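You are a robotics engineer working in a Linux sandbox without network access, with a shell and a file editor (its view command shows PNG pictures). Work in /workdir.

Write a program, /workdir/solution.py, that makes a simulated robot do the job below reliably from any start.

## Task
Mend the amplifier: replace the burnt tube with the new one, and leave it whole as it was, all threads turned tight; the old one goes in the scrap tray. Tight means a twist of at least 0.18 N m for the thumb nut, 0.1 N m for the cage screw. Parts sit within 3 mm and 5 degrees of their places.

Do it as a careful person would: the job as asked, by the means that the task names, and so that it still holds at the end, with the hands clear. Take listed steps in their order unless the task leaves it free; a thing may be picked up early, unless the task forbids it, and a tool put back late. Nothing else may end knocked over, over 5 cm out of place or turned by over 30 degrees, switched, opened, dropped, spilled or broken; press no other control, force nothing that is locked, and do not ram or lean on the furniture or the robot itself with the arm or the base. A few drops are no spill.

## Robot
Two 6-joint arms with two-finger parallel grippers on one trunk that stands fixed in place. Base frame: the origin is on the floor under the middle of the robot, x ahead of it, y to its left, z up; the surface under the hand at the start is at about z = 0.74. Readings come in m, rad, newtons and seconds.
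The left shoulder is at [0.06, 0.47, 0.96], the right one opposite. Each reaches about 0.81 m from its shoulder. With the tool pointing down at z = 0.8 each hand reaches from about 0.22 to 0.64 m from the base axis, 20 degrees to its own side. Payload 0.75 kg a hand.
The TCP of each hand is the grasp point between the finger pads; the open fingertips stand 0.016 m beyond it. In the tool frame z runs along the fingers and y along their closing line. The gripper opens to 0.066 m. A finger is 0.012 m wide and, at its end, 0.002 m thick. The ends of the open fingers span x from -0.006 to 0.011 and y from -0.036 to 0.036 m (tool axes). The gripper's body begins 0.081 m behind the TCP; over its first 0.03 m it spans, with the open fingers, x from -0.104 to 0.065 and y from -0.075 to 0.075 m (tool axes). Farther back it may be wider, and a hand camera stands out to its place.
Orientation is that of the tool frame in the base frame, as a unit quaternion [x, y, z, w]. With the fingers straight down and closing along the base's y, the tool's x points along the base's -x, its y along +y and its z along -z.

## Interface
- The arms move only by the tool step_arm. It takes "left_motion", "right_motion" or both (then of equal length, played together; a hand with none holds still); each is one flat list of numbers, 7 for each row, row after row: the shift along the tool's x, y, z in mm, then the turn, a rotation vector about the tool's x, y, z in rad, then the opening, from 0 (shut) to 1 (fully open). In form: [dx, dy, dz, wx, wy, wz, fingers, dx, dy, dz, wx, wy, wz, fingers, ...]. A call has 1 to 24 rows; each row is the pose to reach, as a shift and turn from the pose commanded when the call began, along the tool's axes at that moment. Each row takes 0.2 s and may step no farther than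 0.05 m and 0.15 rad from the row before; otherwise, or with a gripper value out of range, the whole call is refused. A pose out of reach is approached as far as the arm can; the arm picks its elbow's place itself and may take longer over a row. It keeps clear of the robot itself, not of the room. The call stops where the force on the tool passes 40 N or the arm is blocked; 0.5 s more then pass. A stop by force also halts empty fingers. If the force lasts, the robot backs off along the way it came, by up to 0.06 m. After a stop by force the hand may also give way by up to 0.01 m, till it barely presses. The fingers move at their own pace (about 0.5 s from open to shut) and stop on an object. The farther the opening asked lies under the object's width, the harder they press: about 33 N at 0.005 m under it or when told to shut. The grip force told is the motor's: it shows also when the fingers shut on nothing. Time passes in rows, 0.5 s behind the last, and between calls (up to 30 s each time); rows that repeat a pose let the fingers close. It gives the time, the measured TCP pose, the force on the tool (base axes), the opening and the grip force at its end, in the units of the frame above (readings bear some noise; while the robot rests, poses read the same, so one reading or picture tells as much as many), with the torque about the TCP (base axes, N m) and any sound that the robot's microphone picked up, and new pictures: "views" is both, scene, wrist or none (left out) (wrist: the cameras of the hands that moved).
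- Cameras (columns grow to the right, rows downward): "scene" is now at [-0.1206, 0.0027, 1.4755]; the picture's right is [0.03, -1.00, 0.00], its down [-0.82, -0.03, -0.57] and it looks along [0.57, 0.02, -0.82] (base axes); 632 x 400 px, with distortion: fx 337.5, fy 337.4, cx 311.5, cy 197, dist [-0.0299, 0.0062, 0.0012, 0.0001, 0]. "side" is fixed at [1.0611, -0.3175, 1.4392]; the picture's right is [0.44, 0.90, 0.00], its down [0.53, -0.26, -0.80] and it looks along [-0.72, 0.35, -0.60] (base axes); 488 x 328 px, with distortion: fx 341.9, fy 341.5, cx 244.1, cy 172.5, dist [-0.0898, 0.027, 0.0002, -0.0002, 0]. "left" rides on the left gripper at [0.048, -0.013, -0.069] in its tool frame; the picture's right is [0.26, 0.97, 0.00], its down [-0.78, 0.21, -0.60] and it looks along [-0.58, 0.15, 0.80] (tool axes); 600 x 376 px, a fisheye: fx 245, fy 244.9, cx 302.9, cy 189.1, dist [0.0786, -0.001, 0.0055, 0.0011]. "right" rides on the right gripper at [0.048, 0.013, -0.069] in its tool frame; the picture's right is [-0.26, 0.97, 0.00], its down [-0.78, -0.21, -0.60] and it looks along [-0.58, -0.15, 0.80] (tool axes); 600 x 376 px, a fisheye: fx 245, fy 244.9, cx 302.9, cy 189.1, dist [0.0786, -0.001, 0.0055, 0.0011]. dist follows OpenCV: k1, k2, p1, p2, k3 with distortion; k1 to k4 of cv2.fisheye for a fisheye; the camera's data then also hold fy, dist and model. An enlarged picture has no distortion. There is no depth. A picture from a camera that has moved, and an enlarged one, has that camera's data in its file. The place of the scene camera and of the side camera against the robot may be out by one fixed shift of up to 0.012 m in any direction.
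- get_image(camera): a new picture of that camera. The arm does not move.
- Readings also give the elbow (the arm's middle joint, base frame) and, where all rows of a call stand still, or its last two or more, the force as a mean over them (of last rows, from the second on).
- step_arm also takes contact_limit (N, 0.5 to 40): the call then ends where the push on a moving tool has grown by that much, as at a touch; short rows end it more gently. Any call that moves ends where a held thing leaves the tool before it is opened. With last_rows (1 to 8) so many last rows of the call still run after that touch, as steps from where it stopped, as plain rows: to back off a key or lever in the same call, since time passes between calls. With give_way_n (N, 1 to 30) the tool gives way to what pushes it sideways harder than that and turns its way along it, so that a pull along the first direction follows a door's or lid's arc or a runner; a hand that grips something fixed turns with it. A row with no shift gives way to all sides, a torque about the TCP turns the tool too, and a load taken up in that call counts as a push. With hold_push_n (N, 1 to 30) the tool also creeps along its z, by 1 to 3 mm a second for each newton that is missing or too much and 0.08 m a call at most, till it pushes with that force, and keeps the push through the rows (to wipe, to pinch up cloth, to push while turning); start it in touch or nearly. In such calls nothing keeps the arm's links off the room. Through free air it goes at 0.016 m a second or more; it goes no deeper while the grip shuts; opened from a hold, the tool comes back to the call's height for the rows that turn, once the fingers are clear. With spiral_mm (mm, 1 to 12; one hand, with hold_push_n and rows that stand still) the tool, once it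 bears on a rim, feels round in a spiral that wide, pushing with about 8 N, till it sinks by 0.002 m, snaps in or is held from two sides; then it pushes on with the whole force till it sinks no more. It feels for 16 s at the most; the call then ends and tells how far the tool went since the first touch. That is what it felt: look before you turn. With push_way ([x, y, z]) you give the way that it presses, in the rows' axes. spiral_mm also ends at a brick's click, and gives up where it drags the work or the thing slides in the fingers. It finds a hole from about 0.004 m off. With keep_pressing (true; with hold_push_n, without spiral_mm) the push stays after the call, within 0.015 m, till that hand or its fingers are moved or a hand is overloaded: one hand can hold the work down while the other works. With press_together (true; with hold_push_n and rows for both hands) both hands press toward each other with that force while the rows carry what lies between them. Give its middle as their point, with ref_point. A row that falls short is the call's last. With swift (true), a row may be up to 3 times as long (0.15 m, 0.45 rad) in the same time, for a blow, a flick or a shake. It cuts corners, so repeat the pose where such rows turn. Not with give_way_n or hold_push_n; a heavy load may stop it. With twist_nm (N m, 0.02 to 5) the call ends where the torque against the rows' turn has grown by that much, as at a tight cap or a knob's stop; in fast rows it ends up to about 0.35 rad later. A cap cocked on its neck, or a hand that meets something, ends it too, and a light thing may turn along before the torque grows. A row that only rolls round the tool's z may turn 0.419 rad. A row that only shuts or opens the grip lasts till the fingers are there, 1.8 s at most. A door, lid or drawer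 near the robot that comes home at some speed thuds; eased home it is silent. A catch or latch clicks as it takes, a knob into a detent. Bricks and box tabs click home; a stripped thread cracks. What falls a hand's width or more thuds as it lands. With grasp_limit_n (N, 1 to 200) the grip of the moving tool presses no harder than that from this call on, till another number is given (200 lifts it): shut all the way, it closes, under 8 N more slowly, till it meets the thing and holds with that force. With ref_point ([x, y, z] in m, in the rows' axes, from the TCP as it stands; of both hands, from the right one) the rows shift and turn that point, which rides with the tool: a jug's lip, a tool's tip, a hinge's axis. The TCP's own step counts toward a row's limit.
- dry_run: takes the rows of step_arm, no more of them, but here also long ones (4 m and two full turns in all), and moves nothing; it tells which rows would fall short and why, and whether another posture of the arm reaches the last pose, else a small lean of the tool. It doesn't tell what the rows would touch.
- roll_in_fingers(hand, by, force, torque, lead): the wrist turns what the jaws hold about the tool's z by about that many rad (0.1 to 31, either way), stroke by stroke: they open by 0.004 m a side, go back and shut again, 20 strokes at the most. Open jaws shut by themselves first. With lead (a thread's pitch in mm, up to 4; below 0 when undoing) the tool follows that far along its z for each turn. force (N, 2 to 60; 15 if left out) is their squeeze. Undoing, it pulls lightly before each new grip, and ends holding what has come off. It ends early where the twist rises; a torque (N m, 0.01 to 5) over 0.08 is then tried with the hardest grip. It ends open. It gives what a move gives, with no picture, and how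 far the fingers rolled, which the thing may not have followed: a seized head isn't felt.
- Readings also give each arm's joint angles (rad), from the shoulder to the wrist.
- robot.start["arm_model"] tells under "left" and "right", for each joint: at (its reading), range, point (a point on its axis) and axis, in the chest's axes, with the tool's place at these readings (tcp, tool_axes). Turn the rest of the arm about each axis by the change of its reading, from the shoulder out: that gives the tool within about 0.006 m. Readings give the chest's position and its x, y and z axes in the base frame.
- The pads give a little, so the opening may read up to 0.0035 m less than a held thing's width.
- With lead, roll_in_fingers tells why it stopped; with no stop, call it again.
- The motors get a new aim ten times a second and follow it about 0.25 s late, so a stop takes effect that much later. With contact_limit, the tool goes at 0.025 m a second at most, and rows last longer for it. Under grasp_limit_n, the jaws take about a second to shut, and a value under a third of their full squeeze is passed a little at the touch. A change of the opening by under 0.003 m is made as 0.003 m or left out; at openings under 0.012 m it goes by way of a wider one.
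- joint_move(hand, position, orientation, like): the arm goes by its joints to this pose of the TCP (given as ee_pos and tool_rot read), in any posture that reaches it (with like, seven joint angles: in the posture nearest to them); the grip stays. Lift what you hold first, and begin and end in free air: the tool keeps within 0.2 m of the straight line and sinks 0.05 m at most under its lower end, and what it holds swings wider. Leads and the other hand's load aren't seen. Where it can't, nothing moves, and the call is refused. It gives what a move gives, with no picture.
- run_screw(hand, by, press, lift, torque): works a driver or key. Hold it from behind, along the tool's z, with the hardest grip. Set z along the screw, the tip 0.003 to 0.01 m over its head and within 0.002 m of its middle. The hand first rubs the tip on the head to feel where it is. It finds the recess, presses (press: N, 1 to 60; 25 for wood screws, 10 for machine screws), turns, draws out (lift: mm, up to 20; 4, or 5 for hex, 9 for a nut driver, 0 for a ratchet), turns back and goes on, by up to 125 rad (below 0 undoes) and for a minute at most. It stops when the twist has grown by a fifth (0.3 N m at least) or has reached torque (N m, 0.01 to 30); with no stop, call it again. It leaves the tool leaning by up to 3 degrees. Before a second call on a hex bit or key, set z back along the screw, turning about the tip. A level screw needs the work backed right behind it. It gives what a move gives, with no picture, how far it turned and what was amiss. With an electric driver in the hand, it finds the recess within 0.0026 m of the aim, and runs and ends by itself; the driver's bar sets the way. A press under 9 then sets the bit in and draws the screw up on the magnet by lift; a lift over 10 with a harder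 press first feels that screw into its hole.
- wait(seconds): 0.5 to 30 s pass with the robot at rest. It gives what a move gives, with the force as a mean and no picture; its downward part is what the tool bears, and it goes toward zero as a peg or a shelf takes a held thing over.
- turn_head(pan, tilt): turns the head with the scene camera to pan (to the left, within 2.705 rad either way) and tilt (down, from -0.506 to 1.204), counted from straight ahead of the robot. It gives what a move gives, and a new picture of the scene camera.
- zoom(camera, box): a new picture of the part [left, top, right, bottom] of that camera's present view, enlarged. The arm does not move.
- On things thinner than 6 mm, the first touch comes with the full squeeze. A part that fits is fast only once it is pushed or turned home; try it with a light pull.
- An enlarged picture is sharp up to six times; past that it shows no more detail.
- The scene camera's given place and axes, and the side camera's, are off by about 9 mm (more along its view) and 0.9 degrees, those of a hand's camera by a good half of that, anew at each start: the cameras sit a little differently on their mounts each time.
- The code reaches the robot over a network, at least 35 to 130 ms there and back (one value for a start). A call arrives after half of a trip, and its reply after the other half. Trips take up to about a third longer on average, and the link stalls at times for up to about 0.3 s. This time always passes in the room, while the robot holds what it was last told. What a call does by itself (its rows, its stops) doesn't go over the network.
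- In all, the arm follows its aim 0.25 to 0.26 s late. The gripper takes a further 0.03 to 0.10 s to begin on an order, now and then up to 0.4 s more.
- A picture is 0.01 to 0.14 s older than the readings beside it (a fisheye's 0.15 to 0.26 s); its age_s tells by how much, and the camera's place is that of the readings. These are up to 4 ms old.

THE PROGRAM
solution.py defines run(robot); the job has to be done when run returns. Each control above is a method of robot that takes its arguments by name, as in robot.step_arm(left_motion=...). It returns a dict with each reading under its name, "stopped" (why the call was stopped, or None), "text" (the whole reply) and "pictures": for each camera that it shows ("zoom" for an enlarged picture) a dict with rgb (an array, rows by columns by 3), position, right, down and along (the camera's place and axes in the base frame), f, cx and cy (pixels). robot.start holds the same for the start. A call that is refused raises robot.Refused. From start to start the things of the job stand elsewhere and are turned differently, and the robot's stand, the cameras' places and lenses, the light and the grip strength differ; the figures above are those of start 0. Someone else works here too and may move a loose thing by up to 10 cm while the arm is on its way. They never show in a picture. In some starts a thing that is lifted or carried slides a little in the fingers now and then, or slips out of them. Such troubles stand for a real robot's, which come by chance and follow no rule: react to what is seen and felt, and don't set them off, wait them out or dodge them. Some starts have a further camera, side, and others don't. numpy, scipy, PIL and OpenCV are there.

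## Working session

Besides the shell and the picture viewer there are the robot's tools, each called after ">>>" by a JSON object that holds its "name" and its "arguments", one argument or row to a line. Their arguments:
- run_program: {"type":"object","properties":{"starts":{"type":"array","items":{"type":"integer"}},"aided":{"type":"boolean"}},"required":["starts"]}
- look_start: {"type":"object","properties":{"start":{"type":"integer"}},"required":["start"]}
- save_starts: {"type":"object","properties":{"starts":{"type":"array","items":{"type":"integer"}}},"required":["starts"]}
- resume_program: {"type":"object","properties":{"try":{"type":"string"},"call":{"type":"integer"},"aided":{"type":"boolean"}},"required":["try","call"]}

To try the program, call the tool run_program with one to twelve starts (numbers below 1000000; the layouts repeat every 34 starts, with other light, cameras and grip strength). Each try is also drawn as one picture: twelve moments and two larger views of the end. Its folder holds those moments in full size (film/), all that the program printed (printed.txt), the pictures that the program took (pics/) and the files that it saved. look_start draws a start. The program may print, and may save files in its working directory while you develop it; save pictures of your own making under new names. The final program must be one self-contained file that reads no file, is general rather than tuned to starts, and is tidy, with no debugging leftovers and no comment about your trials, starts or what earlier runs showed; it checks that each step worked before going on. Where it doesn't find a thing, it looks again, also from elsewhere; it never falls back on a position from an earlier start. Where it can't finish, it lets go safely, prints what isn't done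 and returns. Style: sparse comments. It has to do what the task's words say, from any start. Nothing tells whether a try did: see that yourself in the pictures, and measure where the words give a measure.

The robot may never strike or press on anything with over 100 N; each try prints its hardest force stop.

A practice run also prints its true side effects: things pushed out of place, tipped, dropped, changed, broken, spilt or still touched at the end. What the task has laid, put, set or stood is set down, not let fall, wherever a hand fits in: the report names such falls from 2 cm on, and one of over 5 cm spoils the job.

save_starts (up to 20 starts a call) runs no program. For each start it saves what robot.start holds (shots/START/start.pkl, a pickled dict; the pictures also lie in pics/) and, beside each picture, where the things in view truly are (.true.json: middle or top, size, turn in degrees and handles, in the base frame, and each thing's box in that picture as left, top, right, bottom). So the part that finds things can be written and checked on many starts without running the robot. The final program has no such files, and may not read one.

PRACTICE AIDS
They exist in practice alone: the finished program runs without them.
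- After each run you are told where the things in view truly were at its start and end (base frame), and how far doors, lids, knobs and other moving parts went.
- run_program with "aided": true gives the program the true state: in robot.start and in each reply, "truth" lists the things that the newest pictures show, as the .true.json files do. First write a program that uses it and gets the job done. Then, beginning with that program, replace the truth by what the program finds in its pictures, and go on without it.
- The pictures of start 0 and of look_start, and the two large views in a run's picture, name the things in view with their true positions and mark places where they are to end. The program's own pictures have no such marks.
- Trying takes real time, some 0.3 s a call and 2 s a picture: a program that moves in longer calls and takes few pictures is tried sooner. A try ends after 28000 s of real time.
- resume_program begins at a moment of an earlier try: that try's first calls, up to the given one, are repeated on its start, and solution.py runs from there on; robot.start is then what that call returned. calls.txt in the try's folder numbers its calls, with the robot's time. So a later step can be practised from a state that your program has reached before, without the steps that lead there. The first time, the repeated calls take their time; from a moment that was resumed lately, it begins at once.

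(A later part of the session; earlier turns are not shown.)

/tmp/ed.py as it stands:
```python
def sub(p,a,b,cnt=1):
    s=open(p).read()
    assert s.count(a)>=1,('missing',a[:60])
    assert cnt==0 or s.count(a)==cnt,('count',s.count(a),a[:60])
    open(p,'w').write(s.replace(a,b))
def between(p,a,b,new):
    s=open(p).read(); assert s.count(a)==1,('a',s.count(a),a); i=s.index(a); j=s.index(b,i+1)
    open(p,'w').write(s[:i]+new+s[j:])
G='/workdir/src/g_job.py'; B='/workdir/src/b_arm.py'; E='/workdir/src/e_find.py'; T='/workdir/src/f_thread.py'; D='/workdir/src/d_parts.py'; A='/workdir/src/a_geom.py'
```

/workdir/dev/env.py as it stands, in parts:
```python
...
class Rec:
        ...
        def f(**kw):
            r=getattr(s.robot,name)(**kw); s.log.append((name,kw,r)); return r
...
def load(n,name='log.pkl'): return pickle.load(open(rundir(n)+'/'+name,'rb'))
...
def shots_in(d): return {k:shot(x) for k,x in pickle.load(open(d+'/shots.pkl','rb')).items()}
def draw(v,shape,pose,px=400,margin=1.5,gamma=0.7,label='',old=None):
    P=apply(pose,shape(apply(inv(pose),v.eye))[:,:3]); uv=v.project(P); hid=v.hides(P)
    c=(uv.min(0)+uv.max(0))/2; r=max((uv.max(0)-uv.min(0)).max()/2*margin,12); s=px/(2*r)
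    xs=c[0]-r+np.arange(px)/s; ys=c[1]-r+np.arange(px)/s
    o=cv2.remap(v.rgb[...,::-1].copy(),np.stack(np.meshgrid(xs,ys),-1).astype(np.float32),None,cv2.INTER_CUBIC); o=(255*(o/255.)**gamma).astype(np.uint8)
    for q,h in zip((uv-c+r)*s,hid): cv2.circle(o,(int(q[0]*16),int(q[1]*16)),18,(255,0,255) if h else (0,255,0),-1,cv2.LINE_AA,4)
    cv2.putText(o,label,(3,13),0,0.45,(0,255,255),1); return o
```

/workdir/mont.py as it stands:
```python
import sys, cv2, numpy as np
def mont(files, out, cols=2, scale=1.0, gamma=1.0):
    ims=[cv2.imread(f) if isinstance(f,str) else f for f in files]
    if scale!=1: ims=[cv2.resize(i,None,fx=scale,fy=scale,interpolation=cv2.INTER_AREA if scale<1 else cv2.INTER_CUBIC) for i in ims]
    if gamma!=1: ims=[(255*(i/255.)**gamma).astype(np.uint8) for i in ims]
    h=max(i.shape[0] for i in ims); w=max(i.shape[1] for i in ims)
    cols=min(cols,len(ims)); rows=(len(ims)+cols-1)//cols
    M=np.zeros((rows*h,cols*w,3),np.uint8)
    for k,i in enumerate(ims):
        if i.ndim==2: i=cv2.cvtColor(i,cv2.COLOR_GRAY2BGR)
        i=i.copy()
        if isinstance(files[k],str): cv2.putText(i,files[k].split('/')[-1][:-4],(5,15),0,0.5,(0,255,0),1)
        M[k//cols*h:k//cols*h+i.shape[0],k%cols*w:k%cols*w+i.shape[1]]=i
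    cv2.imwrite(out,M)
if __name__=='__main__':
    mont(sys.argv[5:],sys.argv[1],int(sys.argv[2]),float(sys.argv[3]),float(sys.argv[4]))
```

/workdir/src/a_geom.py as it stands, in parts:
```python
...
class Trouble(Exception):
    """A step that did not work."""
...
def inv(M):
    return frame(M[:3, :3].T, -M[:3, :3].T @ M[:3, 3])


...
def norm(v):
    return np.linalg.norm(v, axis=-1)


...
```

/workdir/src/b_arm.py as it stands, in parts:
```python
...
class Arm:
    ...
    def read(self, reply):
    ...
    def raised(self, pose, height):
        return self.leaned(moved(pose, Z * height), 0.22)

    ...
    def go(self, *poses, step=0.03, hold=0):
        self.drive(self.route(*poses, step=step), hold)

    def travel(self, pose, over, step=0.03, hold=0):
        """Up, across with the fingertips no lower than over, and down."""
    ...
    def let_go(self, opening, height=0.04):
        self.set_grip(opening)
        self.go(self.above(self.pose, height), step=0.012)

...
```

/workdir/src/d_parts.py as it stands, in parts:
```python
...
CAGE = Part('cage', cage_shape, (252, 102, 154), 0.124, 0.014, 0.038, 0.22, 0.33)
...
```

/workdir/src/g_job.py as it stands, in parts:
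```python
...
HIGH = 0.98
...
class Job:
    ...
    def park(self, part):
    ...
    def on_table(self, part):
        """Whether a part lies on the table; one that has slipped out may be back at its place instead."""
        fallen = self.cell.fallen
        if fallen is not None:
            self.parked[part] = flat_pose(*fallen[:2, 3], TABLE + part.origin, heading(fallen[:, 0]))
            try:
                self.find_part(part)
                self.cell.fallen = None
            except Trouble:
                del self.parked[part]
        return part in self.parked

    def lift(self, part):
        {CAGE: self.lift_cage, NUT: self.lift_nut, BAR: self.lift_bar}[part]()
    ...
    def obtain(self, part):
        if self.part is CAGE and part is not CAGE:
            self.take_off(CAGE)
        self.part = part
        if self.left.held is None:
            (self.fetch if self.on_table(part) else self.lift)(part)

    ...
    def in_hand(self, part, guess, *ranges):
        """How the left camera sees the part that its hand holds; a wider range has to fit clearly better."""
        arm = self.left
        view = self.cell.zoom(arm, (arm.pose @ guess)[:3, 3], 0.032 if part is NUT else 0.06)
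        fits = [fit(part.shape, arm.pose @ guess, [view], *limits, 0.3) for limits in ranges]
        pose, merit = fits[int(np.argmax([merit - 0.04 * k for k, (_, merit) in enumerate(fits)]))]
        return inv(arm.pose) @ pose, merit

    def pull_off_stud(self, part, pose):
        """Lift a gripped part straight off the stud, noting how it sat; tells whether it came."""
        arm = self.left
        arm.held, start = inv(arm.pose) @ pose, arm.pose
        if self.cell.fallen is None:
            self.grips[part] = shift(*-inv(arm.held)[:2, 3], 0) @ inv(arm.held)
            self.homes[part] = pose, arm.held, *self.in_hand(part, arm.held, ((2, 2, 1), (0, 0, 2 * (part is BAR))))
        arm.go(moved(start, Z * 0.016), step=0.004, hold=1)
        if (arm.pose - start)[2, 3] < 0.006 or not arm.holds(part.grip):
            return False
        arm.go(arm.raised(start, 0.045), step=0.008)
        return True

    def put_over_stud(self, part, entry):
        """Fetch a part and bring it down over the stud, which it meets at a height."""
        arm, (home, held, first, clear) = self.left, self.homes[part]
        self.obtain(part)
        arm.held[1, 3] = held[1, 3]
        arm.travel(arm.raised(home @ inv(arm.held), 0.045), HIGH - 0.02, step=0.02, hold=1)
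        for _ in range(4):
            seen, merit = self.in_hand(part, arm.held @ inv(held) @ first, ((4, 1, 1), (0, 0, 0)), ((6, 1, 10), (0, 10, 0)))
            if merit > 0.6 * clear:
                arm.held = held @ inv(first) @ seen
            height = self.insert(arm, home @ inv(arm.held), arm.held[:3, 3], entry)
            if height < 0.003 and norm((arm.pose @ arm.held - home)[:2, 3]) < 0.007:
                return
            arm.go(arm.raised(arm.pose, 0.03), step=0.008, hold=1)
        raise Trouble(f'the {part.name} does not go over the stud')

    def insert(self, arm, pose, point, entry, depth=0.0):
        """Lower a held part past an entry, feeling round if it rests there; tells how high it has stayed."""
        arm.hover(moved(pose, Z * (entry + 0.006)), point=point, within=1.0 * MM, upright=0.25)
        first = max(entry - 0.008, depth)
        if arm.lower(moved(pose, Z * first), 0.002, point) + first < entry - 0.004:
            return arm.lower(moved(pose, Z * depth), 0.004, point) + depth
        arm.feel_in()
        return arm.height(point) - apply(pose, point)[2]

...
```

```bash
cd /workdir; for r in runs/089_* runs/088_* runs/081_*; do echo $r $(grep "set_grip<grasp<lift_cage" $r/log.txt | grep -v "sq=0" | grep -o "w=[0-9.]*" | tr '\n' ' ') "|" $(awk '/===== cageon/,/===== d0/' $r/log.txt | grep "set_grip<grasp<fetch" | grep -v "sq=0" | grep -o "w=[0-9.]*") $(awk '/===== cageon/,/===== d0/' $r/log.txt | grep "^# heads" | head -2 | sed 's/.*\]\] //' | tr '\n' ' '); done; r=089_start537; awk '/===== cageoff/,/===== nutoff/' runs/$r/log.txt | grep -v " miss \|head_shape" | cut -c1-200; ls runs/$r/pics | grep -n "^56[0-9]\|^57[0-9]" | tr '\n' ' '
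```

```text
runs/089_start511 w=13.4 | w=13.4 [ 1.4 0.3 -0.1] [ 0.4 -0. -0.3]
runs/089_start514 w=11.6 | w=11.8 [ 0.1 0.5 -0.1] [ 0.2 -1. -0.4]
runs/089_start518 w=12.0 | w=11.7 [2.6 0.3 0.2] [-0.1 -0. -0.4]
runs/089_start519 w=13.6 | w=13.6 w=13.6 [ 1.1 -0.1 0.3] [ 0.5 -0. -0.3]
runs/089_start521 w=13.7 | w=13.7 [ 1.1 -0. 0.1] [ 0.5 0.1 -0.4]
runs/089_start524 w=13.7 | w=13.7 [-0.1 0.1 -0.4] [0.5 0.1 0.3]
runs/089_start525 w=13.5 | w=13.5 [ 1.2 0.4 -0.7] [0.7 0.3 0.5]
runs/089_start531 w=11.5 | w=13.6 [ 1.6 0.4 -0.4] [0.5 0.3 0.4]
runs/089_start537 w=12.2 | w=12.0 [ 8.3 -0.3 -0.3] [-10.6 -0.4 -0.1]
runs/089_start541 w=11.8 | w=12.0 [-0.2 -0.1 0.4] [-0.4 -0.2 -0.5]
runs/089_start555 w=13.6 | w=13.6 [1.5 0.4 0.1] [ 0.6 -0.3 -0.1]
runs/089_start558 w=13.6 |
runs/088_start442 w=12.1 | w=12.0 [ 0.9 -0.3 -0.1] [ 0. 0.1 -0.3]
runs/088_start443 w=13.6 | w=13.6 [1.5 0.1 0.1] [2.3 1. 0. ]
runs/088_start446 w=11.4 |
runs/088_start450 w=12.0 | w=11.8 [ 2. -0.1 0. ] [ 0.4 0.1 -0.4]
runs/088_start451 w=13.6 | w=13.6 [1.2 0.2 0.1] [-0. -0.8 -0.8]
runs/088_start452 w=13.6 | w=13.6 [3.1 0. 0.1] [ 0.2 -0.4 -0.2]
runs/088_start453 w=13.7 w=0.0 w=0.0 w=0.0 w=0.0 | w=13.7
runs/088_start457 w=23.8 w=12.2 | w=13.5 [ 1.2 -0.1 0. ] [0.5 0. 0. ]
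runs/088_start460 w=13.7 | w=13.7 [ 5.5 -0.2 -0.3] [ 0.5 -0.7 0.1]
runs/088_start467 w=12.1 | w=13.7 [ 1.4 0.1 -0. ] [ 0. 0.2 -0. ]
runs/088_start473 w=11.7 | w=12.0 [-0.1 0.3 0.7] [-0.2 -0.3 -0.4]
runs/088_start490 w=13.7 w=0.0 w=0.0 w=0.0 w=0.0 | w=13.7
runs/081_start351 w=13.7 | w=13.7 w=13.7 [ 7.3 -0.3 -0.3] [ 0.7 -0.1 -0. ]
runs/081_start358 w=13.5 |
runs/081_start367 w=12.1 | w=13.7 [ 1.7 -0.1 0.1] [ 0.3 -0.2 -0.3]
runs/081_start373 w=12.0 | w=12.0 [ 5.5 -0.1 -0.2] [ 3.1 -0.2 0.2]
runs/081_start405 w=12.1 |
runs/081_start414 w=11.7 | w=13.5 [ 0.8 0.1 -0.5] [0.2 0. 0.2]
runs/081_start416 w=12.0 |
runs/081_start418 w=13.7 |
runs/081_start421 w=13.6 | w=13.6 [ 0.8 -0. -0.2] [-0.3 0.1 -0.2]
runs/081_start424 w=12.1 | w=13.6 [ 1.2 -0.2 -0.5] [0.1 0.1 0.1]
runs/081_start425 w=13.6 | w=13.6 w=12.3 [7.2 0.2 0.2] [1.2 0. 0.7]
runs/081_start427 w=12.3 | w=13.6 [ 1.1 -0.1 0.3] [ 0.5 0.3 -0.1]
# ===== cageoff
158 335.9 r go<travel<rest n=21 tip=[ 299.8 -379.  1044.1] tilt=[-0.3 -0. ] q6=-0.135 bend=1.71 w=30.6 sq=0 F=[12.2  5.   4.3] 
159 337.1 l set_grip<grasp<lift_cage n=1 tip=[ 298.2  381.7 1045.4] tilt=[ 0.2 -0.1] q6=-0.171 bend=1.74 w=37.6 sq=0 F=[ 5.7 -1.7  4.9] 
160 340.4 l go<travel<grasp n=13 tip=[357.8  47.1 967.7] tilt=[  0.3 -19.2] q6=-0.820 bend=1.18 w=37.6 sq=0 F=[ 2.  -0.3  5.7] 
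161 342.4 l place<hover<grasp n=6 tip=[357.   45.9 952.3] tilt=[  0.1 -18.6] q6=-0.822 bend=1.20 w=37.6 sq=0 F=[ 2.2 -3.3  6.7] 
162 344.2 l lower<grasp<lift_cage n=6 tip=[357.3  46.  927.6] tilt=[ -0.5 -18.2] q6=-0.841 bend=1.24 w=37.6 sq=0 F=[ 1.9 -2.1  7. ] 
163 345.3 l set_grip<grasp<lift_cage n=1 tip=[357.5  46.6 926.4] tilt=[ -0.5 -18. ] q6=-0.842 bend=1.24 w=12.2 sq=33 F=[-3.2  4.6  3.2] 
164 347.2 l go<lift_cage<lift n=6 tip=[357.8  46.3 939. ] tilt=[ -0.9 -17.5] q6=-0.826 bend=1.19 w=12.2 sq=33 F=[  0.3  -1.8 -13.3] 
165 347.2 zoom zoom<front_view<see_cage 
# heads 1.66 [[0.6, 0.1, 13.4], [0.4, -0.2, 13.8]] [ 0.1 -0.4 -0.1]
# rises [13.3873 13.7496]
166 350.6 l go<lift_cage<lift n=12 tip=[ 352.9   47.  1072.5] tilt=[ -0.6 -18.4] q6=-0.729 bend=0.80 w=12.2 sq=33 F=[-14.1  15.8 -14.9] 
167 350.6 dry_run allowed<suits<<genexpr> every row is in reach
168 350.6 dry_run allowed<suits<<genexpr> every row is in reach
169 356.6 l go<park<take_off n=24 tip=[ 453.2  377.5 1085. ] tilt=[15.6 -7.7] q6=-0.290 bend=1.35 w=12.2 sq=33 F=[16.8 -2.7  4.2] 
170 358.1 l go<park<take_off n=4 tip=[ 464.9  419.2 1086. ] tilt=[17.4 -0.4] q6=0.092 bend=1.34 w=12.2 sq=33 F=[-14.4   0.4 -13.3] 
171 360.8 l go<travel<park n=10 tip=[464.2 419.7 907.1] tilt=[17.7 -0.5] q6=0.121 bend=1.82 w=12.2 sq=33 F=[ 0.6 -0.8  2.4] 
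172 362.7 l place<hover<park n=6 tip=[464.2 419.4 887.7] tilt=[17.5 -0.7] q6=0.123 bend=1.85 w=12.2 sq=33 F=[-4.2 -0.3 -0.7] 
173 365.2 l lower<park<take_off n=9 tip=[466.4 419.3 869.7] tilt=[17.9 -0.8] q6=0.126 bend=1.87 w=12.2 sq=33 F=[-0.8 -0.7  7.3] 
174 366.2 l push<park<take_off n=2 tip=[466.5 419.4 869.7] tilt=[17.9 -0.7] q6=0.127 bend=1.87 w=12.2 sq=33 F=[-4.7  0.7 -6.3] 
175 368.3 l set_grip<let_go<park n=1 tip=[466.5 419.5 869.8] tilt=[17.9 -0.8] q6=0.124 bend=1.87 w=30.1 sq=0 F=[0.8 1.8 0.2] 
176 369.8 l go<let_go<park n=4 tip=[465.2 419.8 907.9] tilt=[18.  -0.6] q6=0.118 bend=1.82 w=30.1 sq=0 F=[ 0.7  0.8 -9.1] 
177 370.9 wait  
# ===== nutoff
```

```bash
cd /workdir; ls runs/089_start537/pics | tail -40 | grep png | tr '\n' ' '; ls runs/089_start537/film; grep -n "^56[5-9]\|^57[0-4]" runs/089_start537/log.txt | cut -c150-500 | grep -v '^$'
```

```text
625_zoom.png 630_zoom.png 634_zoom.png 635_zoom.png 650_zoom.png 654_zoom.png 655_zoom.png 668_zoom.png 673_zoom.png 674_zoom.png 685_zoom.png 686_zoom.png 695_zoom.png 696_zoom.png 705_zoom.png 706_zoom.png 710_zoom.png 711_zoom.png 721_zoom.png 722_zoom.png 00_0s.png
01_44s.png
02_104s.png
03_157s.png
04_230s.png
05_327s.png
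06_410s.png
07_565s.png
08_776s.png
09_962s.png
10_1126s.png
11_1274s.png
p | stops so far: 1, the hardest at 41 N | stopped in row 13 (left hand): the force on the tool passed its limit at 41 N (the readings are from after the stop); the commanded pose is now the measured one
 snap | stops so far: 1, the hardest at 41 N
far: 1, the hardest at 41 N
the hardest at 41 N
o far: 1, the hardest at 41 N
o far: 1, the hardest at 41 N
p | stops so far: 2, the hardest at 41 N | stopped in row 15 (left hand): the force on the tool passed its limit at 40 N (the readings are from after the stop); the commanded pose is now the measured one
```

```bash
cd /workdir; rm -f v/a.png; p=runs/089_start537/pics; ls $p | grep png | tail -28 | head -12 | tr '\n' ' '; python mont.py v/a.png 2 0.8 0.8 $(ls $p/*.png | tail -24 | head -8 | tail -6)
```

```text
524_zoom.png 594_zoom.png 596_zoom.png 598_zoom.png 604_left.png 606_left.png 608_left.png 618_zoom.png 625_zoom.png 630_zoom.png 634_zoom.png 635_zoom.png 
```

View /workdir/v/a.png

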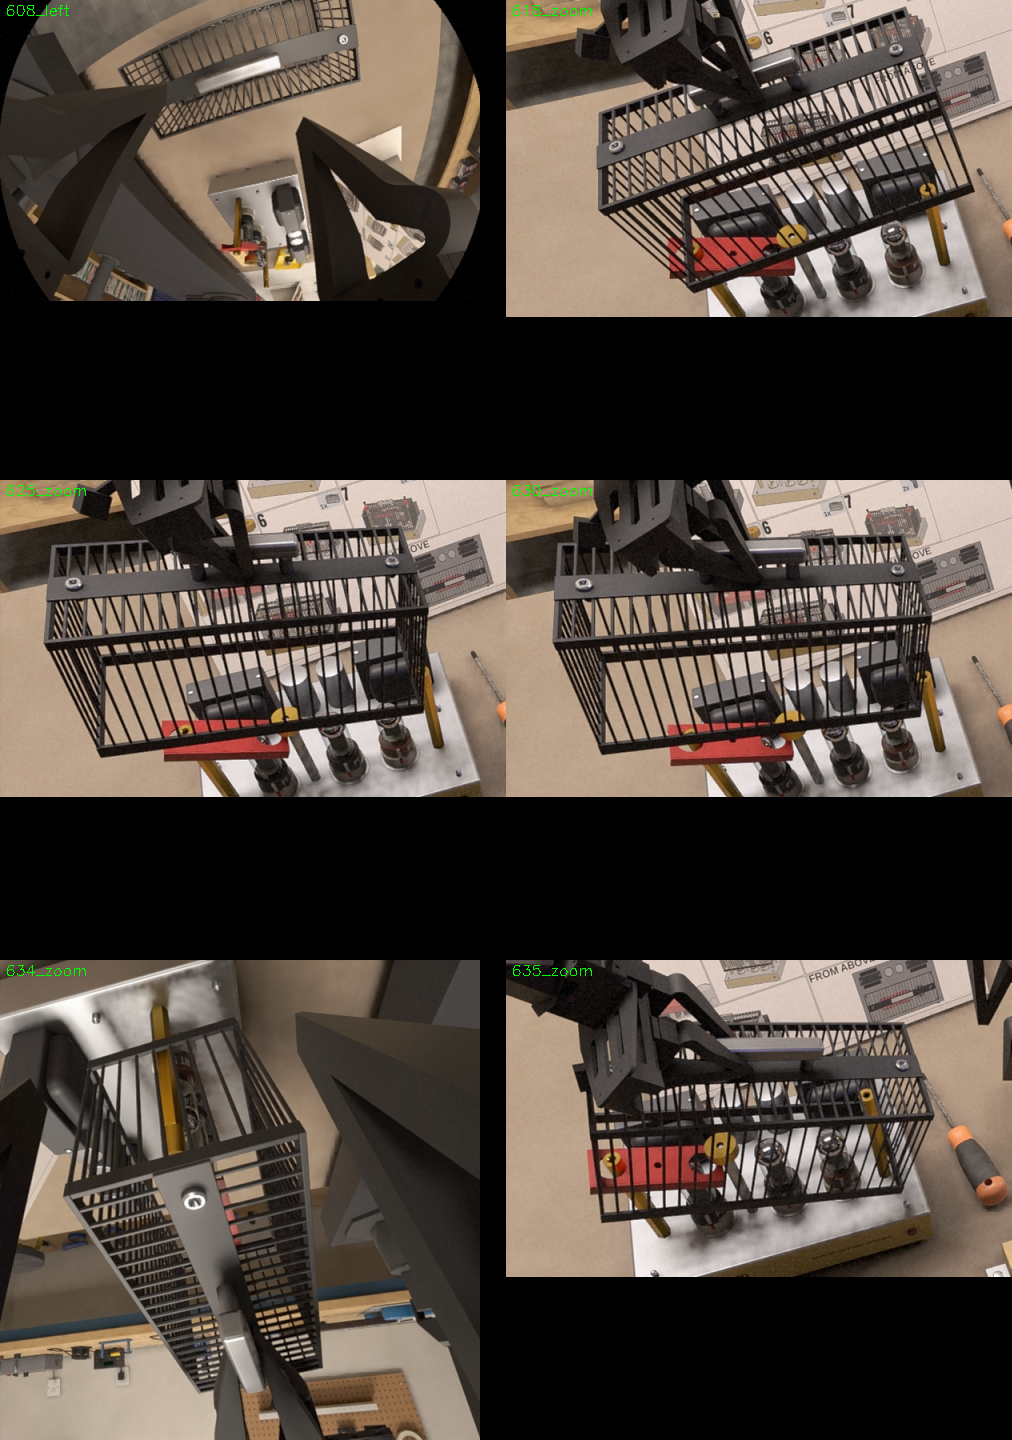

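```bash
cd /workdir; python - <<'E'
import glob,re
for d in sorted(glob.glob('runs/08[0189]_*')):
    try: L=open(d+'/log.txt').read().splitlines()
    except: continue
    out={}
    for i,l in enumerate(L):
        m=re.search(r'zoom<in_hand<(\w+)',l)
        if m:
            fs=[]
            for x in L[i+1:i+3]:
                k=re.match(r'# fit(\d+) (\w+)_shape .*moved (\[.*?\]) (\[.*?\]) merit (.*)',x)
                if k: fs.append(k.groups())
            if fs: out.setdefault(fs[0][1],[]).append((m[1][:4],'/'.join(f[4] for f in fs),round(max(abs(float(v)) for v in fs[-1][2][1:-1].split()))))
    print(d[5:],' | '.join(k+': '+' '.join(f'{a[0][:2]}:{a[1]}({a[2]})' for a in v) for k,v in out.items()))
E
grep -n "def bar_shape" -A12 src/d_parts.py; grep -n "^BAR\|^NUT" src/d_parts.py; sed -n 101,116p src/d_parts.py
```

```text
080_start344 nut: pu:0.86(1) pu:0.83/0.82(0) | bar: pu:0.51(1) pu:0.46/0.53(2)
080_start351 nut: pu:0.80(1) pu:0.76/0.75(1) | bar: pu:0.45(2) pu:0.29/0.36(1)
080_start352 nut: pu:0.78(0) pu:0.64/0.70(4) | bar: pu:0.49(1) pu:0.42/0.53(3)
080_start355 nut: pu:0.79(1) pu:0.74/0.73(1) | bar: pu:0.47(1) pu:0.50/0.50(1)
080_start358 nut: pu:0.76(1) pu:0.68/0.69(2) | bar: pu:0.47(1) pu:0.49/0.48(1)
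080_start360 nut: pu:0.76(1) pu:0.71/0.71(1) | bar: pu:0.48(1) pu:0.45/0.50(2)
080_start364 nut: pu:0.76(2) pu:0.73/0.72(1) | bar: pu:0.45(1) pu:0.45/0.46(1)
080_start367 nut: pu:0.80(1) | bar: pu:0.50(1)
080_start373 
080_start405 nut: pu:0.81(1) | bar: pu:0.48(1) pu:0.43/0.54(3)
081_start351 nut: pu:0.80(1) pu:0.78/0.78(1) | bar: pu:0.43(2) pu:0.35/0.36(2)
081_start358 nut: pu:0.76(1) pu:0.49/0.56(4) | bar: pu:0.45(2) pu:0.50/0.50(1)
081_start367 nut: pu:0.78(1) pu:0.68/0.68(0) | bar: pu:0.49(1) pu:0.46/0.52(2)
081_start373 nut: pu:0.76(1) pu:0.56/0.75(2) | bar: pu:0.49(1) pu:0.47/0.48(1)
081_start405 nut: pu:0.81(1) | bar: pu:0.44(0)
081_start414 nut: pu:0.79(2) pu:0.75/0.75(0) | bar: pu:0.50(1) pu:0.53/0.55(1)
081_start416 nut: pu:0.78(1) | bar: pu:0.49(1)
081_start418 nut: pu:0.75(0) | bar: pu:0.48(0) pu:0.41/0.42(2)
081_start421 nut: pu:0.76(1) pu:0.65/0.68(2) | bar: pu:0.51(1) pu:0.49/0.53(1)
081_start424 nut: pu:0.73(2) pu:0.70/0.70(1) | bar: pu:0.50(2) pu:0.45/0.50(2)
081_start425 nut: pu:0.78(1) pu:0.71/0.71(1) | bar: pu:0.50(1) pu:0.28/0.48(2)
081_start427 nut: pu:0.75(1) pu:0.67/0.67(1) | bar: pu:0.46(1) pu:0.49/0.51(0)
088_start442 nut: pu:0.74(1) pu:0.73/0.72(0) | bar: pu:0.50(1) pu:0.47/0.50(1)
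088_start443 nut: pu:0.76(1) pu:0.72/0.73(2) | bar: pu:0.41(1) pu:0.37/0.48(3)
088_start446 nut: pu:0.78(1)
088_start450 nut: pu:0.77(1) pu:0.71/0.70(1) | bar: pu:0.48(1) pu:0.47/0.50(0)
088_start451 nut: pu:0.74(1) pu:0.71/0.71(1) | bar: pu:0.50(1) pu:0.47/0.51(1)
088_start452 nut: pu:0.76(1) pu:0.73/0.74(1) | bar: pu:0.50(1) pu:0.46/0.50(2)
088_start453 nut: pu:0.78(1) pu:0.75/0.76(1) | bar: pu:0.38(1) pu:0.34/0.35(1)
088_start457 nut: pu:0.78(1) pu:0.71/0.72(1) | bar: pu:0.45(1) pu:0.41/0.47(1)
088_start460 nut: pu:0.74(1) pu:0.70/0.73(2) | bar: pu:0.46(1) pu:0.44/0.49(1)
088_start467 nut: pu:0.76(1) pu:0.74/0.74(1) | bar: pu:0.48(1) pu:0.47/0.53(1)
088_start473 nut: pu:0.81(0) pu:0.76/0.78(3) | bar: pu:0.53(0) pu:0.44/0.56(4)
088_start490 nut: pu:0.75(2) pu:0.69/0.72(3) | bar: pu:0.47(1) pu:0.44/0.46(1)
089_start511 nut: pu:0.76(1) pu:0.76/0.76(2) | bar: pu:0.48(1) pu:0.40/0.48(2)
089_start514 nut: pu:0.83(1) pu:0.77/0.80(2) | bar: pu:0.49(2) pu:0.39/0.55(4)
089_start518 nut: pu:0.79(1) pu:0.75/0.74(0) | bar: pu:0.49(1) pu:0.49/0.54(2)
089_start519 nut: pu:0.80(1) pu:0.73/0.74(0) | bar: pu:0.50(1) pu:0.46/0.51(2)
089_start521 nut: pu:0.78(2) pu:0.76/0.75(1) | bar: pu:0.46(1) pu:0.47/0.48(2)
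089_start524 nut: pu:0.76(1) pu:0.71/0.73(2) | bar: pu:0.47(1) pu:0.47/0.48(1)
089_start525 nut: pu:0.77(1) pu:0.72/0.73(1) | bar: pu:0.49(1) pu:0.51/0.52(1)
089_start531 nut: pu:0.79(1) pu:0.73/0.74(0) | bar: pu:0.51(1) pu:0.50/0.55(2)
089_start537 nut: pu:0.75(2) pu:0.73/0.72(0) | bar: pu:0.50(2) pu:0.16/0.27(11)
089_start541 nut: pu:0.82(0) pu:0.79/0.79(1) | bar: pu:0.49(0) pu:0.46/0.55(4)
089_start555 nut: pu:0.79(1) pu:0.78/0.77(1) | bar: pu:0.40(1) pu:0.37/0.40(1)
089_start558 nut: pu:0.76(1) | bar: pu:0.50(1)
61:def bar_shape(eye):
62-    """The retainer bar, with its top at z = 0."""
63-    return np.vstack([oblong(106, 36, 0, RED, count=22), ring(11, 0, -RED, (36, 0)), ring(11, 0, -RED, (-36, 0)), ring(3, 0, -RED, count=14)])
64-
65-
66-def tube_shape(eye):
67-    """A tube along z, with the underside of its base at z = 0."""
68-    return np.vstack([walls(16.5, 1, 17, eye, DARK, 12), walls(13, 24, 61, eye, count=5), dome(13, 61, eye),
69-                      ring(16.5, 0, facing=None if eye[2] < 0 else eye), ring(16.5, 18, facing=eye)])
70-
71-
72-def tube_foot_shape(eye):
73-    """The part of a tube that shows while its top is gripped."""
8:BARS = 11.3  # mm between the cage's bars
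118:NUT = Part('thumb nut', nut_shape, (27, 27, 16), 0.0, 0.027, 0.05, 0.09, 0.42)
119:BAR = Part('retainer bar', bar_shape, (106, 36, 12), 0.012, 0.037, 0.04, 0.08, 0.27)
@dataclass(frozen=True)
class Part:
    """A part that is taken off and parked."""
    name: str
    shape: object
    size: tuple       # mm
    origin: float     # height of its origin over its foot
    grip: float       # width between the fingers
    margin: float     # bare table wanted round it
    distance: float   # distance wanted from other things
    merit: float      # the least merit of a true fit

    def boxes(self, pose):
        return [box(pose, self.size, (0, 0, self.size[2] / 2 - self.origin / MM))]
```

```bash
cd /workdir; rm -f v/a.png; f=runs/089_start537/f; ls $f | grep "^12[23][0-9]_0" | tr '\n' ' '; p=runs/089_start537/pics; ls $p | grep png | tail -36 | head -10 | tr '\n' ' '; python - <<'E'
exec(open('/workdir/dev/env.py').read())
ims=[]
for d,ks in (('runs/089_start537',[1234]),):
    F=pickle.load(open(d+'/fits.pkl','rb')); S=shots_in(d)
    ks=[i for i,f in enumerate(F) if f['name']=='bar_shape' and len(f['views'])==1][:2]
    for k in ks:
        v=S[F[k]['views'][0]]; ims.append(cv2.resize(v.rgb[...,::-1],(500,400))); ims.append(draw(v,bar_shape,F[k]['pose'],400))
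cv2.imwrite('v/a.png',np.vstack([np.hstack(ims[:2]),np.hstack(ims[2:])]))
E
```

```text
1220_0.jpg 1221_0.jpg 1222_0.jpg 1223_0.jpg 1224_0.jpg 1225_0.jpg 1226_0.jpg 1227_0.jpg 1228_0.jpg 1229_0.jpg 1230_0.jpg 1231_0.jpg 1232_0.jpg 1233_0.jpg 1234_0.jpg 1235_0.jpg 1236_0.jpg 1237_0.jpg 1238_0.jpg 1239_0.jpg 478_zoom.png 482_left.png 484_left.png 486_left.png 497_zoom.png 508_left.png 510_left.png 512_left.png 524_zoom.png 594_zoom.png 
```

View /workdir/v/a.png

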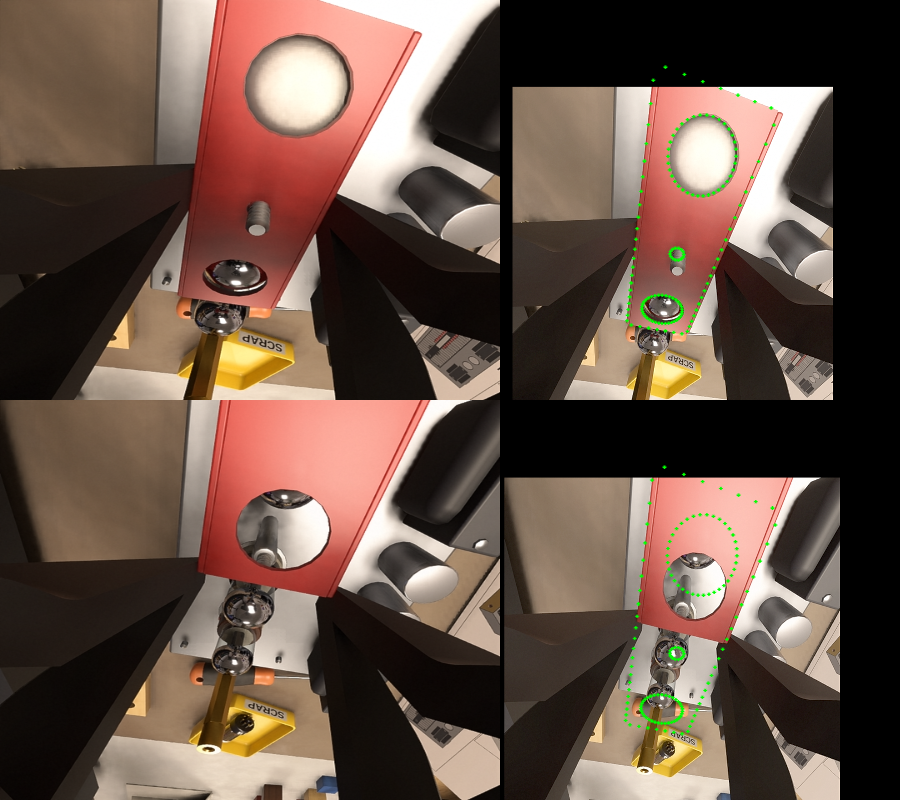

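```bash
cd /workdir; cat > /tmp/e4.py <<'E'
exec(open('/tmp/ed.py').read())
sub(G,'''                    del self.parked[part]
                    if usual:
                        return
''','''                    if usual and part is not CAGE and not self.sits_well(part):
                        self.left.let_go(part.grip + 0.016)
                        break
                    del self.parked[part]
                    if usual:
                        return
''')
sub(G,'''    def pull_off_stud(self, part, pose):''','''    def sits_well(self, part):
        """Whether the camera finds the nut or the bar about where it was first held; if so, its place in the fingers is corrected."""
        arm, (_, held, first, clear) = self.left, self.homes[part]
        arm.held[1, 3] = held[1, 3]
        seen, merit = self.in_hand(part, arm.held @ inv(held) @ first, ((4, 1, 1), (0, 0, 0)), ((6, 1, 10), (0, 10, 0)))
        if merit > 0.62 * clear:
            arm.held = held @ inv(first) @ seen
        return merit > 0.62 * clear

    def pull_off_stud(self, part, pose):''')
between(G,"    def put_over_stud(self, part, entry):","    def insert(self, arm",'''    def put_over_stud(self, part, entry):
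        """Fetch a part and bring it down over the stud, which it meets at a height."""
        arm, home = self.left, self.homes[part][0]
        self.obtain(part)
        arm.travel(arm.raised(home @ inv(arm.held), 0.045), HIGH - 0.02, step=0.02, hold=1)
        for _ in range(4):
            if not self.sits_well(part):
                self.park(part)
                raise Trouble(f'the {part.name} has shifted in the fingers')
            height = self.insert(arm, home @ inv(arm.held), arm.held[:3, 3], entry)
            if height < 0.003 and self.sits_well(part) and norm((arm.pose @ arm.held - home)[:2, 3]) < 0.007:
                return
            arm.go(arm.raised(arm.pose, 0.03), step=0.008, hold=1)
        raise Trouble(f'the {part.name} does not go over the stud')

''')
E
python /tmp/e4.py; n=$(grep -n "def tube_tops" src/g_job.py | cut -d: -f1); sed -n "$((n+36)),+330p" src/g_job.py | sed -n 1,325p
```

```text
    def present(self, arm):
        """Carry the held tube to where it changes hands."""
        pose = MEETING @ inv(spun(arm.held, -X if arm is self.left else Z))
        arm.travel(pose, 1.02, step=0.02, hold=1)

    def see_tube(self, shape, guess, views, shifts, turns, grain=0.3):
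        """A fit whose y is toward the first camera; the tube keeps the roll of the guess."""
        start = spun(guess, views[0].eye - guess[:3, 3])
        # The discs inside the glass look like the rim of the base, so the search sets out from several heights.
        fits = [fit(shape, start @ shift(0, 0, up * MM), views, (*shifts[:2], 3), turns, grain) for up in np.arange(2 - shifts[2], shifts[2], 4)]
        pose, merit = max(fits, key=lambda found: found[1] - 4 * abs((inv(start) @ found[0])[1, 3]))
        return spun(pose, guess[:3, 1]), merit

    def side_view(self, tube):
        return self.cell.zoom(self.right, apply(tube, Z * 0.016), 0.05)

    def take_by_base(self):
        """The right hand takes hold of the tube that the left one presents."""
        arm, giver = self.right, self.left
        tube, views = giver.pose @ giver.held, []
        grip = lambda back: spun(tube, MEETING[:3, 1]) @ SIDE_GRIP @ shift(0, 0, -back)
        arm.set_grip(OPEN)
        for back, reach in ((0.075, 14), (0.04, 4)):
            arm.travel(grip(back), 1.03 if norm((grip(back) - arm.pose)[:3, 3]) > 0.08 else 0, hold=2)
            views.append(self.side_view(tube))
            tube, merit = self.see_tube(tube_foot_shape, tube, views[::-1], (reach, reach / 2, reach), (0, reach / 2, 0))
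        if merit < 0.25:
            raise Trouble('the tube is not in the left hand')
        arm.go(grip(0), step=0.015)
        arm.hover(grip(0), within=1.2 * MM)
        arm.set_grip(0)
        if not arm.holds(BASE):
            raise Trouble('the right hand did not get hold')
        arm.held = inv(arm.pose) @ tube
        arm.held[1, 3] = 0

    def withdraw(self, arm, back=0.05):
        arm.set_grip(OPEN)
        arm.go(arm.pose @ shift(0, 0, -back), step=0.015, hold=1)

    def hand_to_right(self):
        self.present(self.left)
        self.take_by_base()
        self.withdraw(self.left)
        self.rest(self.left)

    def bring_down(self, spots, boxes, width):
        """Lower the right hand's tube till it lies at one of some level poses."""
        arm, hand, ways = self.right, hand_points(width + 0.01), []
        held = spun(arm.held, Z) @ shift(0, 0, 0.03)
        for spot in spots:
            for pitch in np.radians([0, -12, 12, -24, 24]):
                for roll in np.radians(range(-45, 46, 15)):
                    pose = spot @ frame(rot(Y * (1.62 + pitch)) @ rot(Z * (roll - np.pi / 2))) @ inv(held)
                    points = apply(pose, np.vstack([apply(arm.held, TUBE_POINTS), hand]))
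                    up = spot[2, 3] - points[:, 2].min()
                    ways.append((up + 0.004 * abs(roll) - 2 * min(clearance(points + Z * up, boxes), 0.01), moved(pose, Z * up)))
        pose = self.first_possible(arm, ways)
        if pose is None:
            raise Trouble('the right hand cannot lay the tube there')
        arm.travel(arm.raised(pose, 0.05), HIGH, step=0.02)
        arm.hover(moved(pose, Z * 0.036), within=2.5 * MM)
        if arm.lower(pose, 0.003) > 0.012:
            arm.go(arm.raised(pose, 0.06))
            raise Trouble('something is in the way of the tube')

    def lay_down(self, width):
        """Lay the right hand's tube on bare table."""
        arm, boxes = self.right, self.obstacles(self.right)
        spots = sorted(self.tables[arm].free_spots(90, 60, np.arange(8) * np.pi / 4, 0.02),
                       key=lambda spot: 0.3 * norm(spot[0][:2, 3] - (0.36, -0.34)) - min(spot[1], 0.05))
        self.bring_down([spot for spot, _ in spots if clearance(spot[None, :3, 3], boxes) > 0.07][:24], boxes, width)
        arm.let_go(width + 0.01, 0.05)

    def first_possible(self, arm, ways):
        """Of some costs and poses near the table, the cheapest pose that the hand can take, or None."""
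        asked = 0
        for _, pose in sorted(ways, key=lambda way: way[0]):
            if asked < 60 and all(arm.reaches(moved(pose, Z * up)) for up in (0, 0.05)):
                asked += 1
                if arm.allowed(pose):
                    return pose
        return None

    def locate_tray(self):
        """The tray as it stands now, seen past the tube in the right hand."""
        arm = self.right
        see = lambda views: find_tray(self.table_in(arm, views, TABLE + 0.032), views)
        tray, merit = see(self.views[arm])
        if merit > 0.35:
            yaw = heading(tray[:3, 3] - arm.chain.points[1]) - np.pi / 2
            arm.travel(arm.leaned(frame(down(yaw), tray[:3, 3] + Z * 0.21) @ shift(0.01, -0.14, 0)), HIGH, hold=2)
            tray, merit = see([self.cell.look(arm)])
        if merit < 0.45:
            tray, merit = see(self.survey(arm))
        if merit < 0.35:
            raise Trouble('the scrap tray is not in sight')
        return tray

    def scrap_tube(self):
        arm, tray = self.right, self.locate_tray()
        rim = [box(tray, size, np.multiply(middle, (s, s, 1))) for s in (1, -1) for size, middle in (((6, 140, 32), (52, 0, -16)), ((110, 6, 32), (0, 67, -16)))]
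        spots = [tray @ flat_pose(0, y, -0.028, yaw) for yaw in np.arange(12) * np.pi / 6 for y in (0, 0.014, -0.014)]
        self.bring_down(spots, rim + self.obstacles(arm), BASE)
        view = self.cell.look(arm)
        floor = apply(tray, np.mgrid[-0.046:0.047:0.004, -0.062:0.063:0.004, -0.028:-0.027].reshape(3, -1).T)
        uv = view.project(floor[view.inside(view.project(floor)) & ~view.hides(floor)])
        _, green, blue = np.log(view.sample(view.rgb, uv) + 14.0).T
        note('yellow', len(uv), np.percentile(green - blue - self.tables[arm].tint[1], [10, 30, 50, 90]))
        if np.mean(green - blue - self.tables[arm].tint[1] > 0.25) < 0.7:
            arm.go(arm.raised(arm.pose, 0.06))
            raise Trouble('the scrap tray is not under the tube')
        arm.let_go(BASE + 0.01, 0.05)

    def locate_tube(self, views, skip):
        """A loose tube, checked by a close look, and a map of the table round it; skip tells where not to look in a map."""
        arm, refuted = self.right, []
        xy = self.tables[arm].xy
        for attempt in range(8):
            allowed = np.all([norm(xy - arm.chain.points[1, :2]) < 0.68] + [norm(xy - spot) > 0.03 for spot in refuted], 0)
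            table = self.table_in(arm, views, TABLE + 0.015)
            guess = find_tube(table, views, allowed & ~skip(table))[0]
            for _ in range(2 * (guess is not None)):
                spot = apply(guess, Z * 0.03)
                close = self.look_about(arm, spot, 0.93)
                table = self.table_in(arm, close, TABLE + 0.015)
                guess, merit = find_tube(table, close, allowed & ~skip(table) & (norm(xy - spot[:2]) < 0.14))
                note('close', merit)
                if guess is None:
                    break
                if norm((apply(guess, Z * 0.03) - spot)[:2]) < 0.04:
                    sharp = [self.cell.zoom(arm, apply(guess, Z * 0.03), 0.055)]
                    if merit + fit(tube_shape, guess, sharp, (2, 2, 2), (2, 2, 0), 0.3)[1] > 0.68:
                        return guess, table
                    refuted.append(spot[:2])
                    break
            if attempt % 2:
                views, refuted = self.survey(arm), refuted if attempt < 5 else []
        raise Trouble('the tube is not in sight')

    def tube_grips(self, tube, table):
        """Costs and poses of the right hand on a loose tube: across its base, or else on its glass."""
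        axis = apply(tube, np.outer(np.linspace(-0.01, 0.07, 17), Z))[:, :2]
        apart = norm(table.xy[:, :, None] - axis).min(-1)
        tall = (table.yellow > 0.4) | (table.red > 0.3) | ((table.bright < -0.45) & (table.red + table.yellow < -0.1) & (apart > 0.028))
        heights = TABLE + ndimage.maximum_filter(np.maximum(0.02 * (table.yellow > 0.08), 0.033 * tall) * ~table.amp, 2)
        boxes, ways = self.obstacles(self.right), []
        other = apply(END_GRIP, hand_points(0.045))
        for site, width, extra in ((0.0, BASE, 0.0), (0.034, GLASS, 0.012)):
            hand = hand_points(width + 0.012)
            for pitch in np.radians([0, -15, 15, -30, 30, -50]):
                for flip in (0, np.pi):
                    grip = shift(0, 0, site) @ SIDE_GRIP @ about(PADS, Y * pitch) @ about(PADS, Z * flip)
                    if not site and norm(apply(grip, hand)[:, None] - apply(frame(rot(Z * np.pi / 2)), other)).min() < 0.015:
                        continue
                    for roll in np.radians(range(-180, 180, 12)):
                        for back in (0, 0.004, 0.007):
                            pose = spun(tube, -Z) @ frame(rot(Z * roll)) @ grip @ shift(0, 0, -back)
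                            if pose[2, 2] < -0.62:
                                points = apply(pose, hand)
                                crowding = max(0, (table.at(heights, points) - points[:, 2]).max() + 0.002) + max(0, 0.01 - clearance(points, boxes))
                                ways.append((3 * crowding + extra + 0.3 * back + 0.006 * norm(pose[:2, 2]) + 0.0003 * flip, pose))
        return ways

    def take_up(self, tube, table):
        """Lift a loose tube with the right hand; tells whether that holds it by its base."""
        arm = self.right
        pose = self.first_possible(arm, self.tube_grips(tube, table))
        if pose is None:
            raise Trouble('the right hand cannot get at the tube')
        width = BASE if apply(inv(tube) @ pose, PADS)[2] < 0.025 else GLASS
        note('grip', width, np.degrees(pose[:2, 2]).round(1), (inv(tube) @ pose)[:3].round(3).tolist())
        self.grasp(arm, pose, tube, width, 0.034, 0.012, 1.5 * MM)
        arm.go(moved(arm.pose, Z * 0.03), step=0.008, hold=1)
        return width == BASE

    def last_views(self):
        """Pictures in which to look for a loose tube first."""
        self.rest(self.left)
        return self.views[self.right] if self.cell.fallen is None else self.look_about(self.right, self.cell.fallen[:3, 3], 0.96)

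    def pick_tube(self):
        """Get the new tube into the right hand, by its base."""
        views = self.last_views()
        for _ in range(3):
            if self.take_up(*self.locate_tube(views, lambda table: table.tray)):
                return
            self.lay_down(GLASS)
            views = self.look_about(self.right, self.right.pose[:3, 3], 0.95)
        raise Trouble('the base of the new tube is out of reach')

    def take_by_top(self, grip=None):
        """The left hand takes hold of the tube that the right one presents."""
        arm, giver = self.left, self.right
        tube, views = giver.pose @ giver.held, []
        arm.set_grip(OPEN)
        away = spun(tube, MEETING[:3, 0]) @ END_GRIP @ shift(0, 0, -0.045)
        if norm((arm.pose - away)[:3, 3]) > 0.06:
            arm.travel(away, 1.05)
        else:
            arm.go(arm.rolled(away, arm.q[5]))
        for roll in arm.three_rolls():
            arm.roll(roll, hold=1)
            views.append(self.cell.zoom(arm, apply(tube, Z * 0.04), 0.045))
        tube, merit = self.see_tube(tube_shape, tube, views, (10, 10, 10), (8, 8, 0), 0.5)
        if merit < 0.35:
            raise Trouble('the tube is not in the right hand')
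        pose = arm.rolled(tube @ END_GRIP @ shift(0.003, 0, 0), arm.q[5]) @ shift(-0.003, 0, 0) if grip is None else tube @ grip
        arm.roll(arm.need(pose)[5])
        arm.go(pose, step=0.015)
        arm.hover(pose, within=1.0 * MM)
        arm.set_grip(0)
        if not arm.holds(GLASS):
            raise Trouble('the left hand did not get hold')
        arm.held = inv(arm.pose) @ tube

    def inspect_tube(self):
        """Turn the left hand's tube before the right camera to learn how it sits and where its key line is."""
        arm, rows, misses, line = self.left, [], [], np.zeros(180)
        outward = ring(1 / MM, 0, count=180)[:, :3]
        wall = 0.0167 * outward + Z * np.linspace(0.0025, 0.0145, 9)[:, None, None]
        for roll in np.linspace(2.62, -2.62, 6) * (1 if arm.q[5] > 0 else -1):
            arm.roll(roll, hold=2)
            guess = arm.pose @ arm.held
            view = self.side_view(guess)
            tube, merit = self.see_tube(tube_foot_shape, guess, [view], (8, 4, 12), (0, 8, 0))
            if merit > 0.3:
                local, front = inv(guess) @ tube, unit(apply(inv(tube), view.eye) * [1, 1, 0])
                across = np.cross(Z, front)
                rows.append([*across[:2], 1])
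                misses.append([local[:3, 3] @ across, local[:3, 2] @ across, local[2, 3]])
                strip = np.log(view.sample(view.grey, view.project(apply(tube, wall))) + 14)
                lighter = np.sort(strip - np.maximum(np.roll(strip, 8, 1), np.roll(strip, -8, 1)), 0)[1]
                line += (lighter - 0.35).clip(0) * (outward @ front - 0.45).clip(0)
        if len(rows) < 5 or not line.any():
            raise Trouble('the key line of the tube is not in sight')
        offset, slant, _ = np.linalg.lstsq(rows, misses, rcond=None)[0].T
        note('misses', (np.array(misses) * 1000).round(1).tolist(), offset * 1000, np.degrees(slant), line.argmax() * 2, line[line > 0])
        key = (line * (outward @ outward[line.argmax()] > 0.96)) @ outward
        arm.held = arm.held @ spun(frame(rot(swing(Z, [*slant[:2], 1])), (*offset[:2], np.median(misses, 0)[2])), -key)

    def hand_to_left(self):
        """Get the new tube into the left hand so that it can be plugged in."""
        self.present(self.right)
        grip = None
        for _ in range(4):
            self.take_by_top(grip)
            self.withdraw(self.right, 0.045)
            self.inspect_tube()
            held = self.left.held
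            note('room', self.seat_room(inv(held)), np.degrees(norm(held[:2, 2])), apply(held, Z * 0.048))
            if self.seat_room(inv(held)) > 0.005 and norm(held[:2, 2]) < 0.06 and norm(apply(held, Z * 0.048) - (0.003, 0, 0.014)) < 0.007:
                return
            grip = self.seat_grip()
            self.left.roll(self.left.need(spun(self.left.pose, MEETING[:3, 0]))[5])
            self.take_by_base()
            self.withdraw(self.left, 0.045)
        raise Trouble('the new tube does not sit well in the fingers')

    def plug_tube(self):
        """Push the left hand's tube into the socket; tells whether it snapped home."""
        arm, socket = self.left, self.deck @ SOCKETS[self.burnt]
        pose, foot = socket @ inv(arm.held), arm.held[:3, 3]
        self.rest(self.right)
        arm.travel(moved(pose, Z * 0.05), HIGH, step=0.02)
        self.cell.snapped = False
        if self.insert(arm, pose, foot, 0.014) < 0.0085:
            for force in (9, 12, 15, 18, 21):
                if not (self.cell.snapped or self.cell.cut):
                    arm.push(force, foot, hold=1)
        self.plugged = self.cell.snapped
        if self.plugged:
            arm.push(0, foot)
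            arm.let_go(GLASS + 0.012, 0.06)
        else:
            arm.go(moved(pose, Z * 0.05), step=0.008)
        return self.plugged

    def key_turn(self):
        """How far the head camera sees the plugged tube turned from the socket's mark."""
        socket = self.head_error @ self.deck @ SOCKETS[self.burnt]
        for _ in range(2):
            seen, merit = fit(tube_key_shape, socket, [self.cell.zoom(None, apply(socket, Z * 0.01), 0.05)], (6, 6, 0), (0, 0, 12), 0.25)
            if merit > 0.6:
                break
            self.rest(self.left)
        note('key', np.degrees(gap(socket, seen)[5]), merit)
        return gap(socket, seen)[5] * (merit > 0.45)

    def scrap_burnt(self):
        arm = self.right
        if arm.held is None and self.left.held is None:
            if self.cell.fallen is None or self.tube_tops()[self.burnt] > 0.8 * self.white:
                self.pull_tube()
            else:
                views = self.views[arm]
                new = find_tube(self.table_in(arm, views, TABLE + 0.015), views, True)[0]
                tube, table = self.locate_tube(self.last_views(), lambda table: norm(table.xy - apply(new, Z * 0.03)[:2]) < 0.025)
                if table.at(table.tray * 1.0, apply(tube, Z * 0.03)[None])[0] > 0.5:
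                    return
                self.take_up(tube, table)
        if self.left.held is not None:
            self.hand_to_right()
        self.scrap_tube()

    def fit_new(self):
        if not self.plugged:
            if self.left.held is not None:
                self.hand_to_right()
            if self.right.held is None:
                self.pick_tube()
            self.hand_to_left()
        for _ in range(3):
            if not (self.plugged or self.plug_tube() or self.plug_tube()):
                break
            turn = self.key_turn()
            if abs(turn) < np.radians(2.8):
                return
            self.pull_tube()
            self.left.held = self.left.held @ frame(rot(Z * turn))
        raise Trouble('the new tube does not go into its socket the right way')

    # ------------------------------------------------------------ the whole job
```

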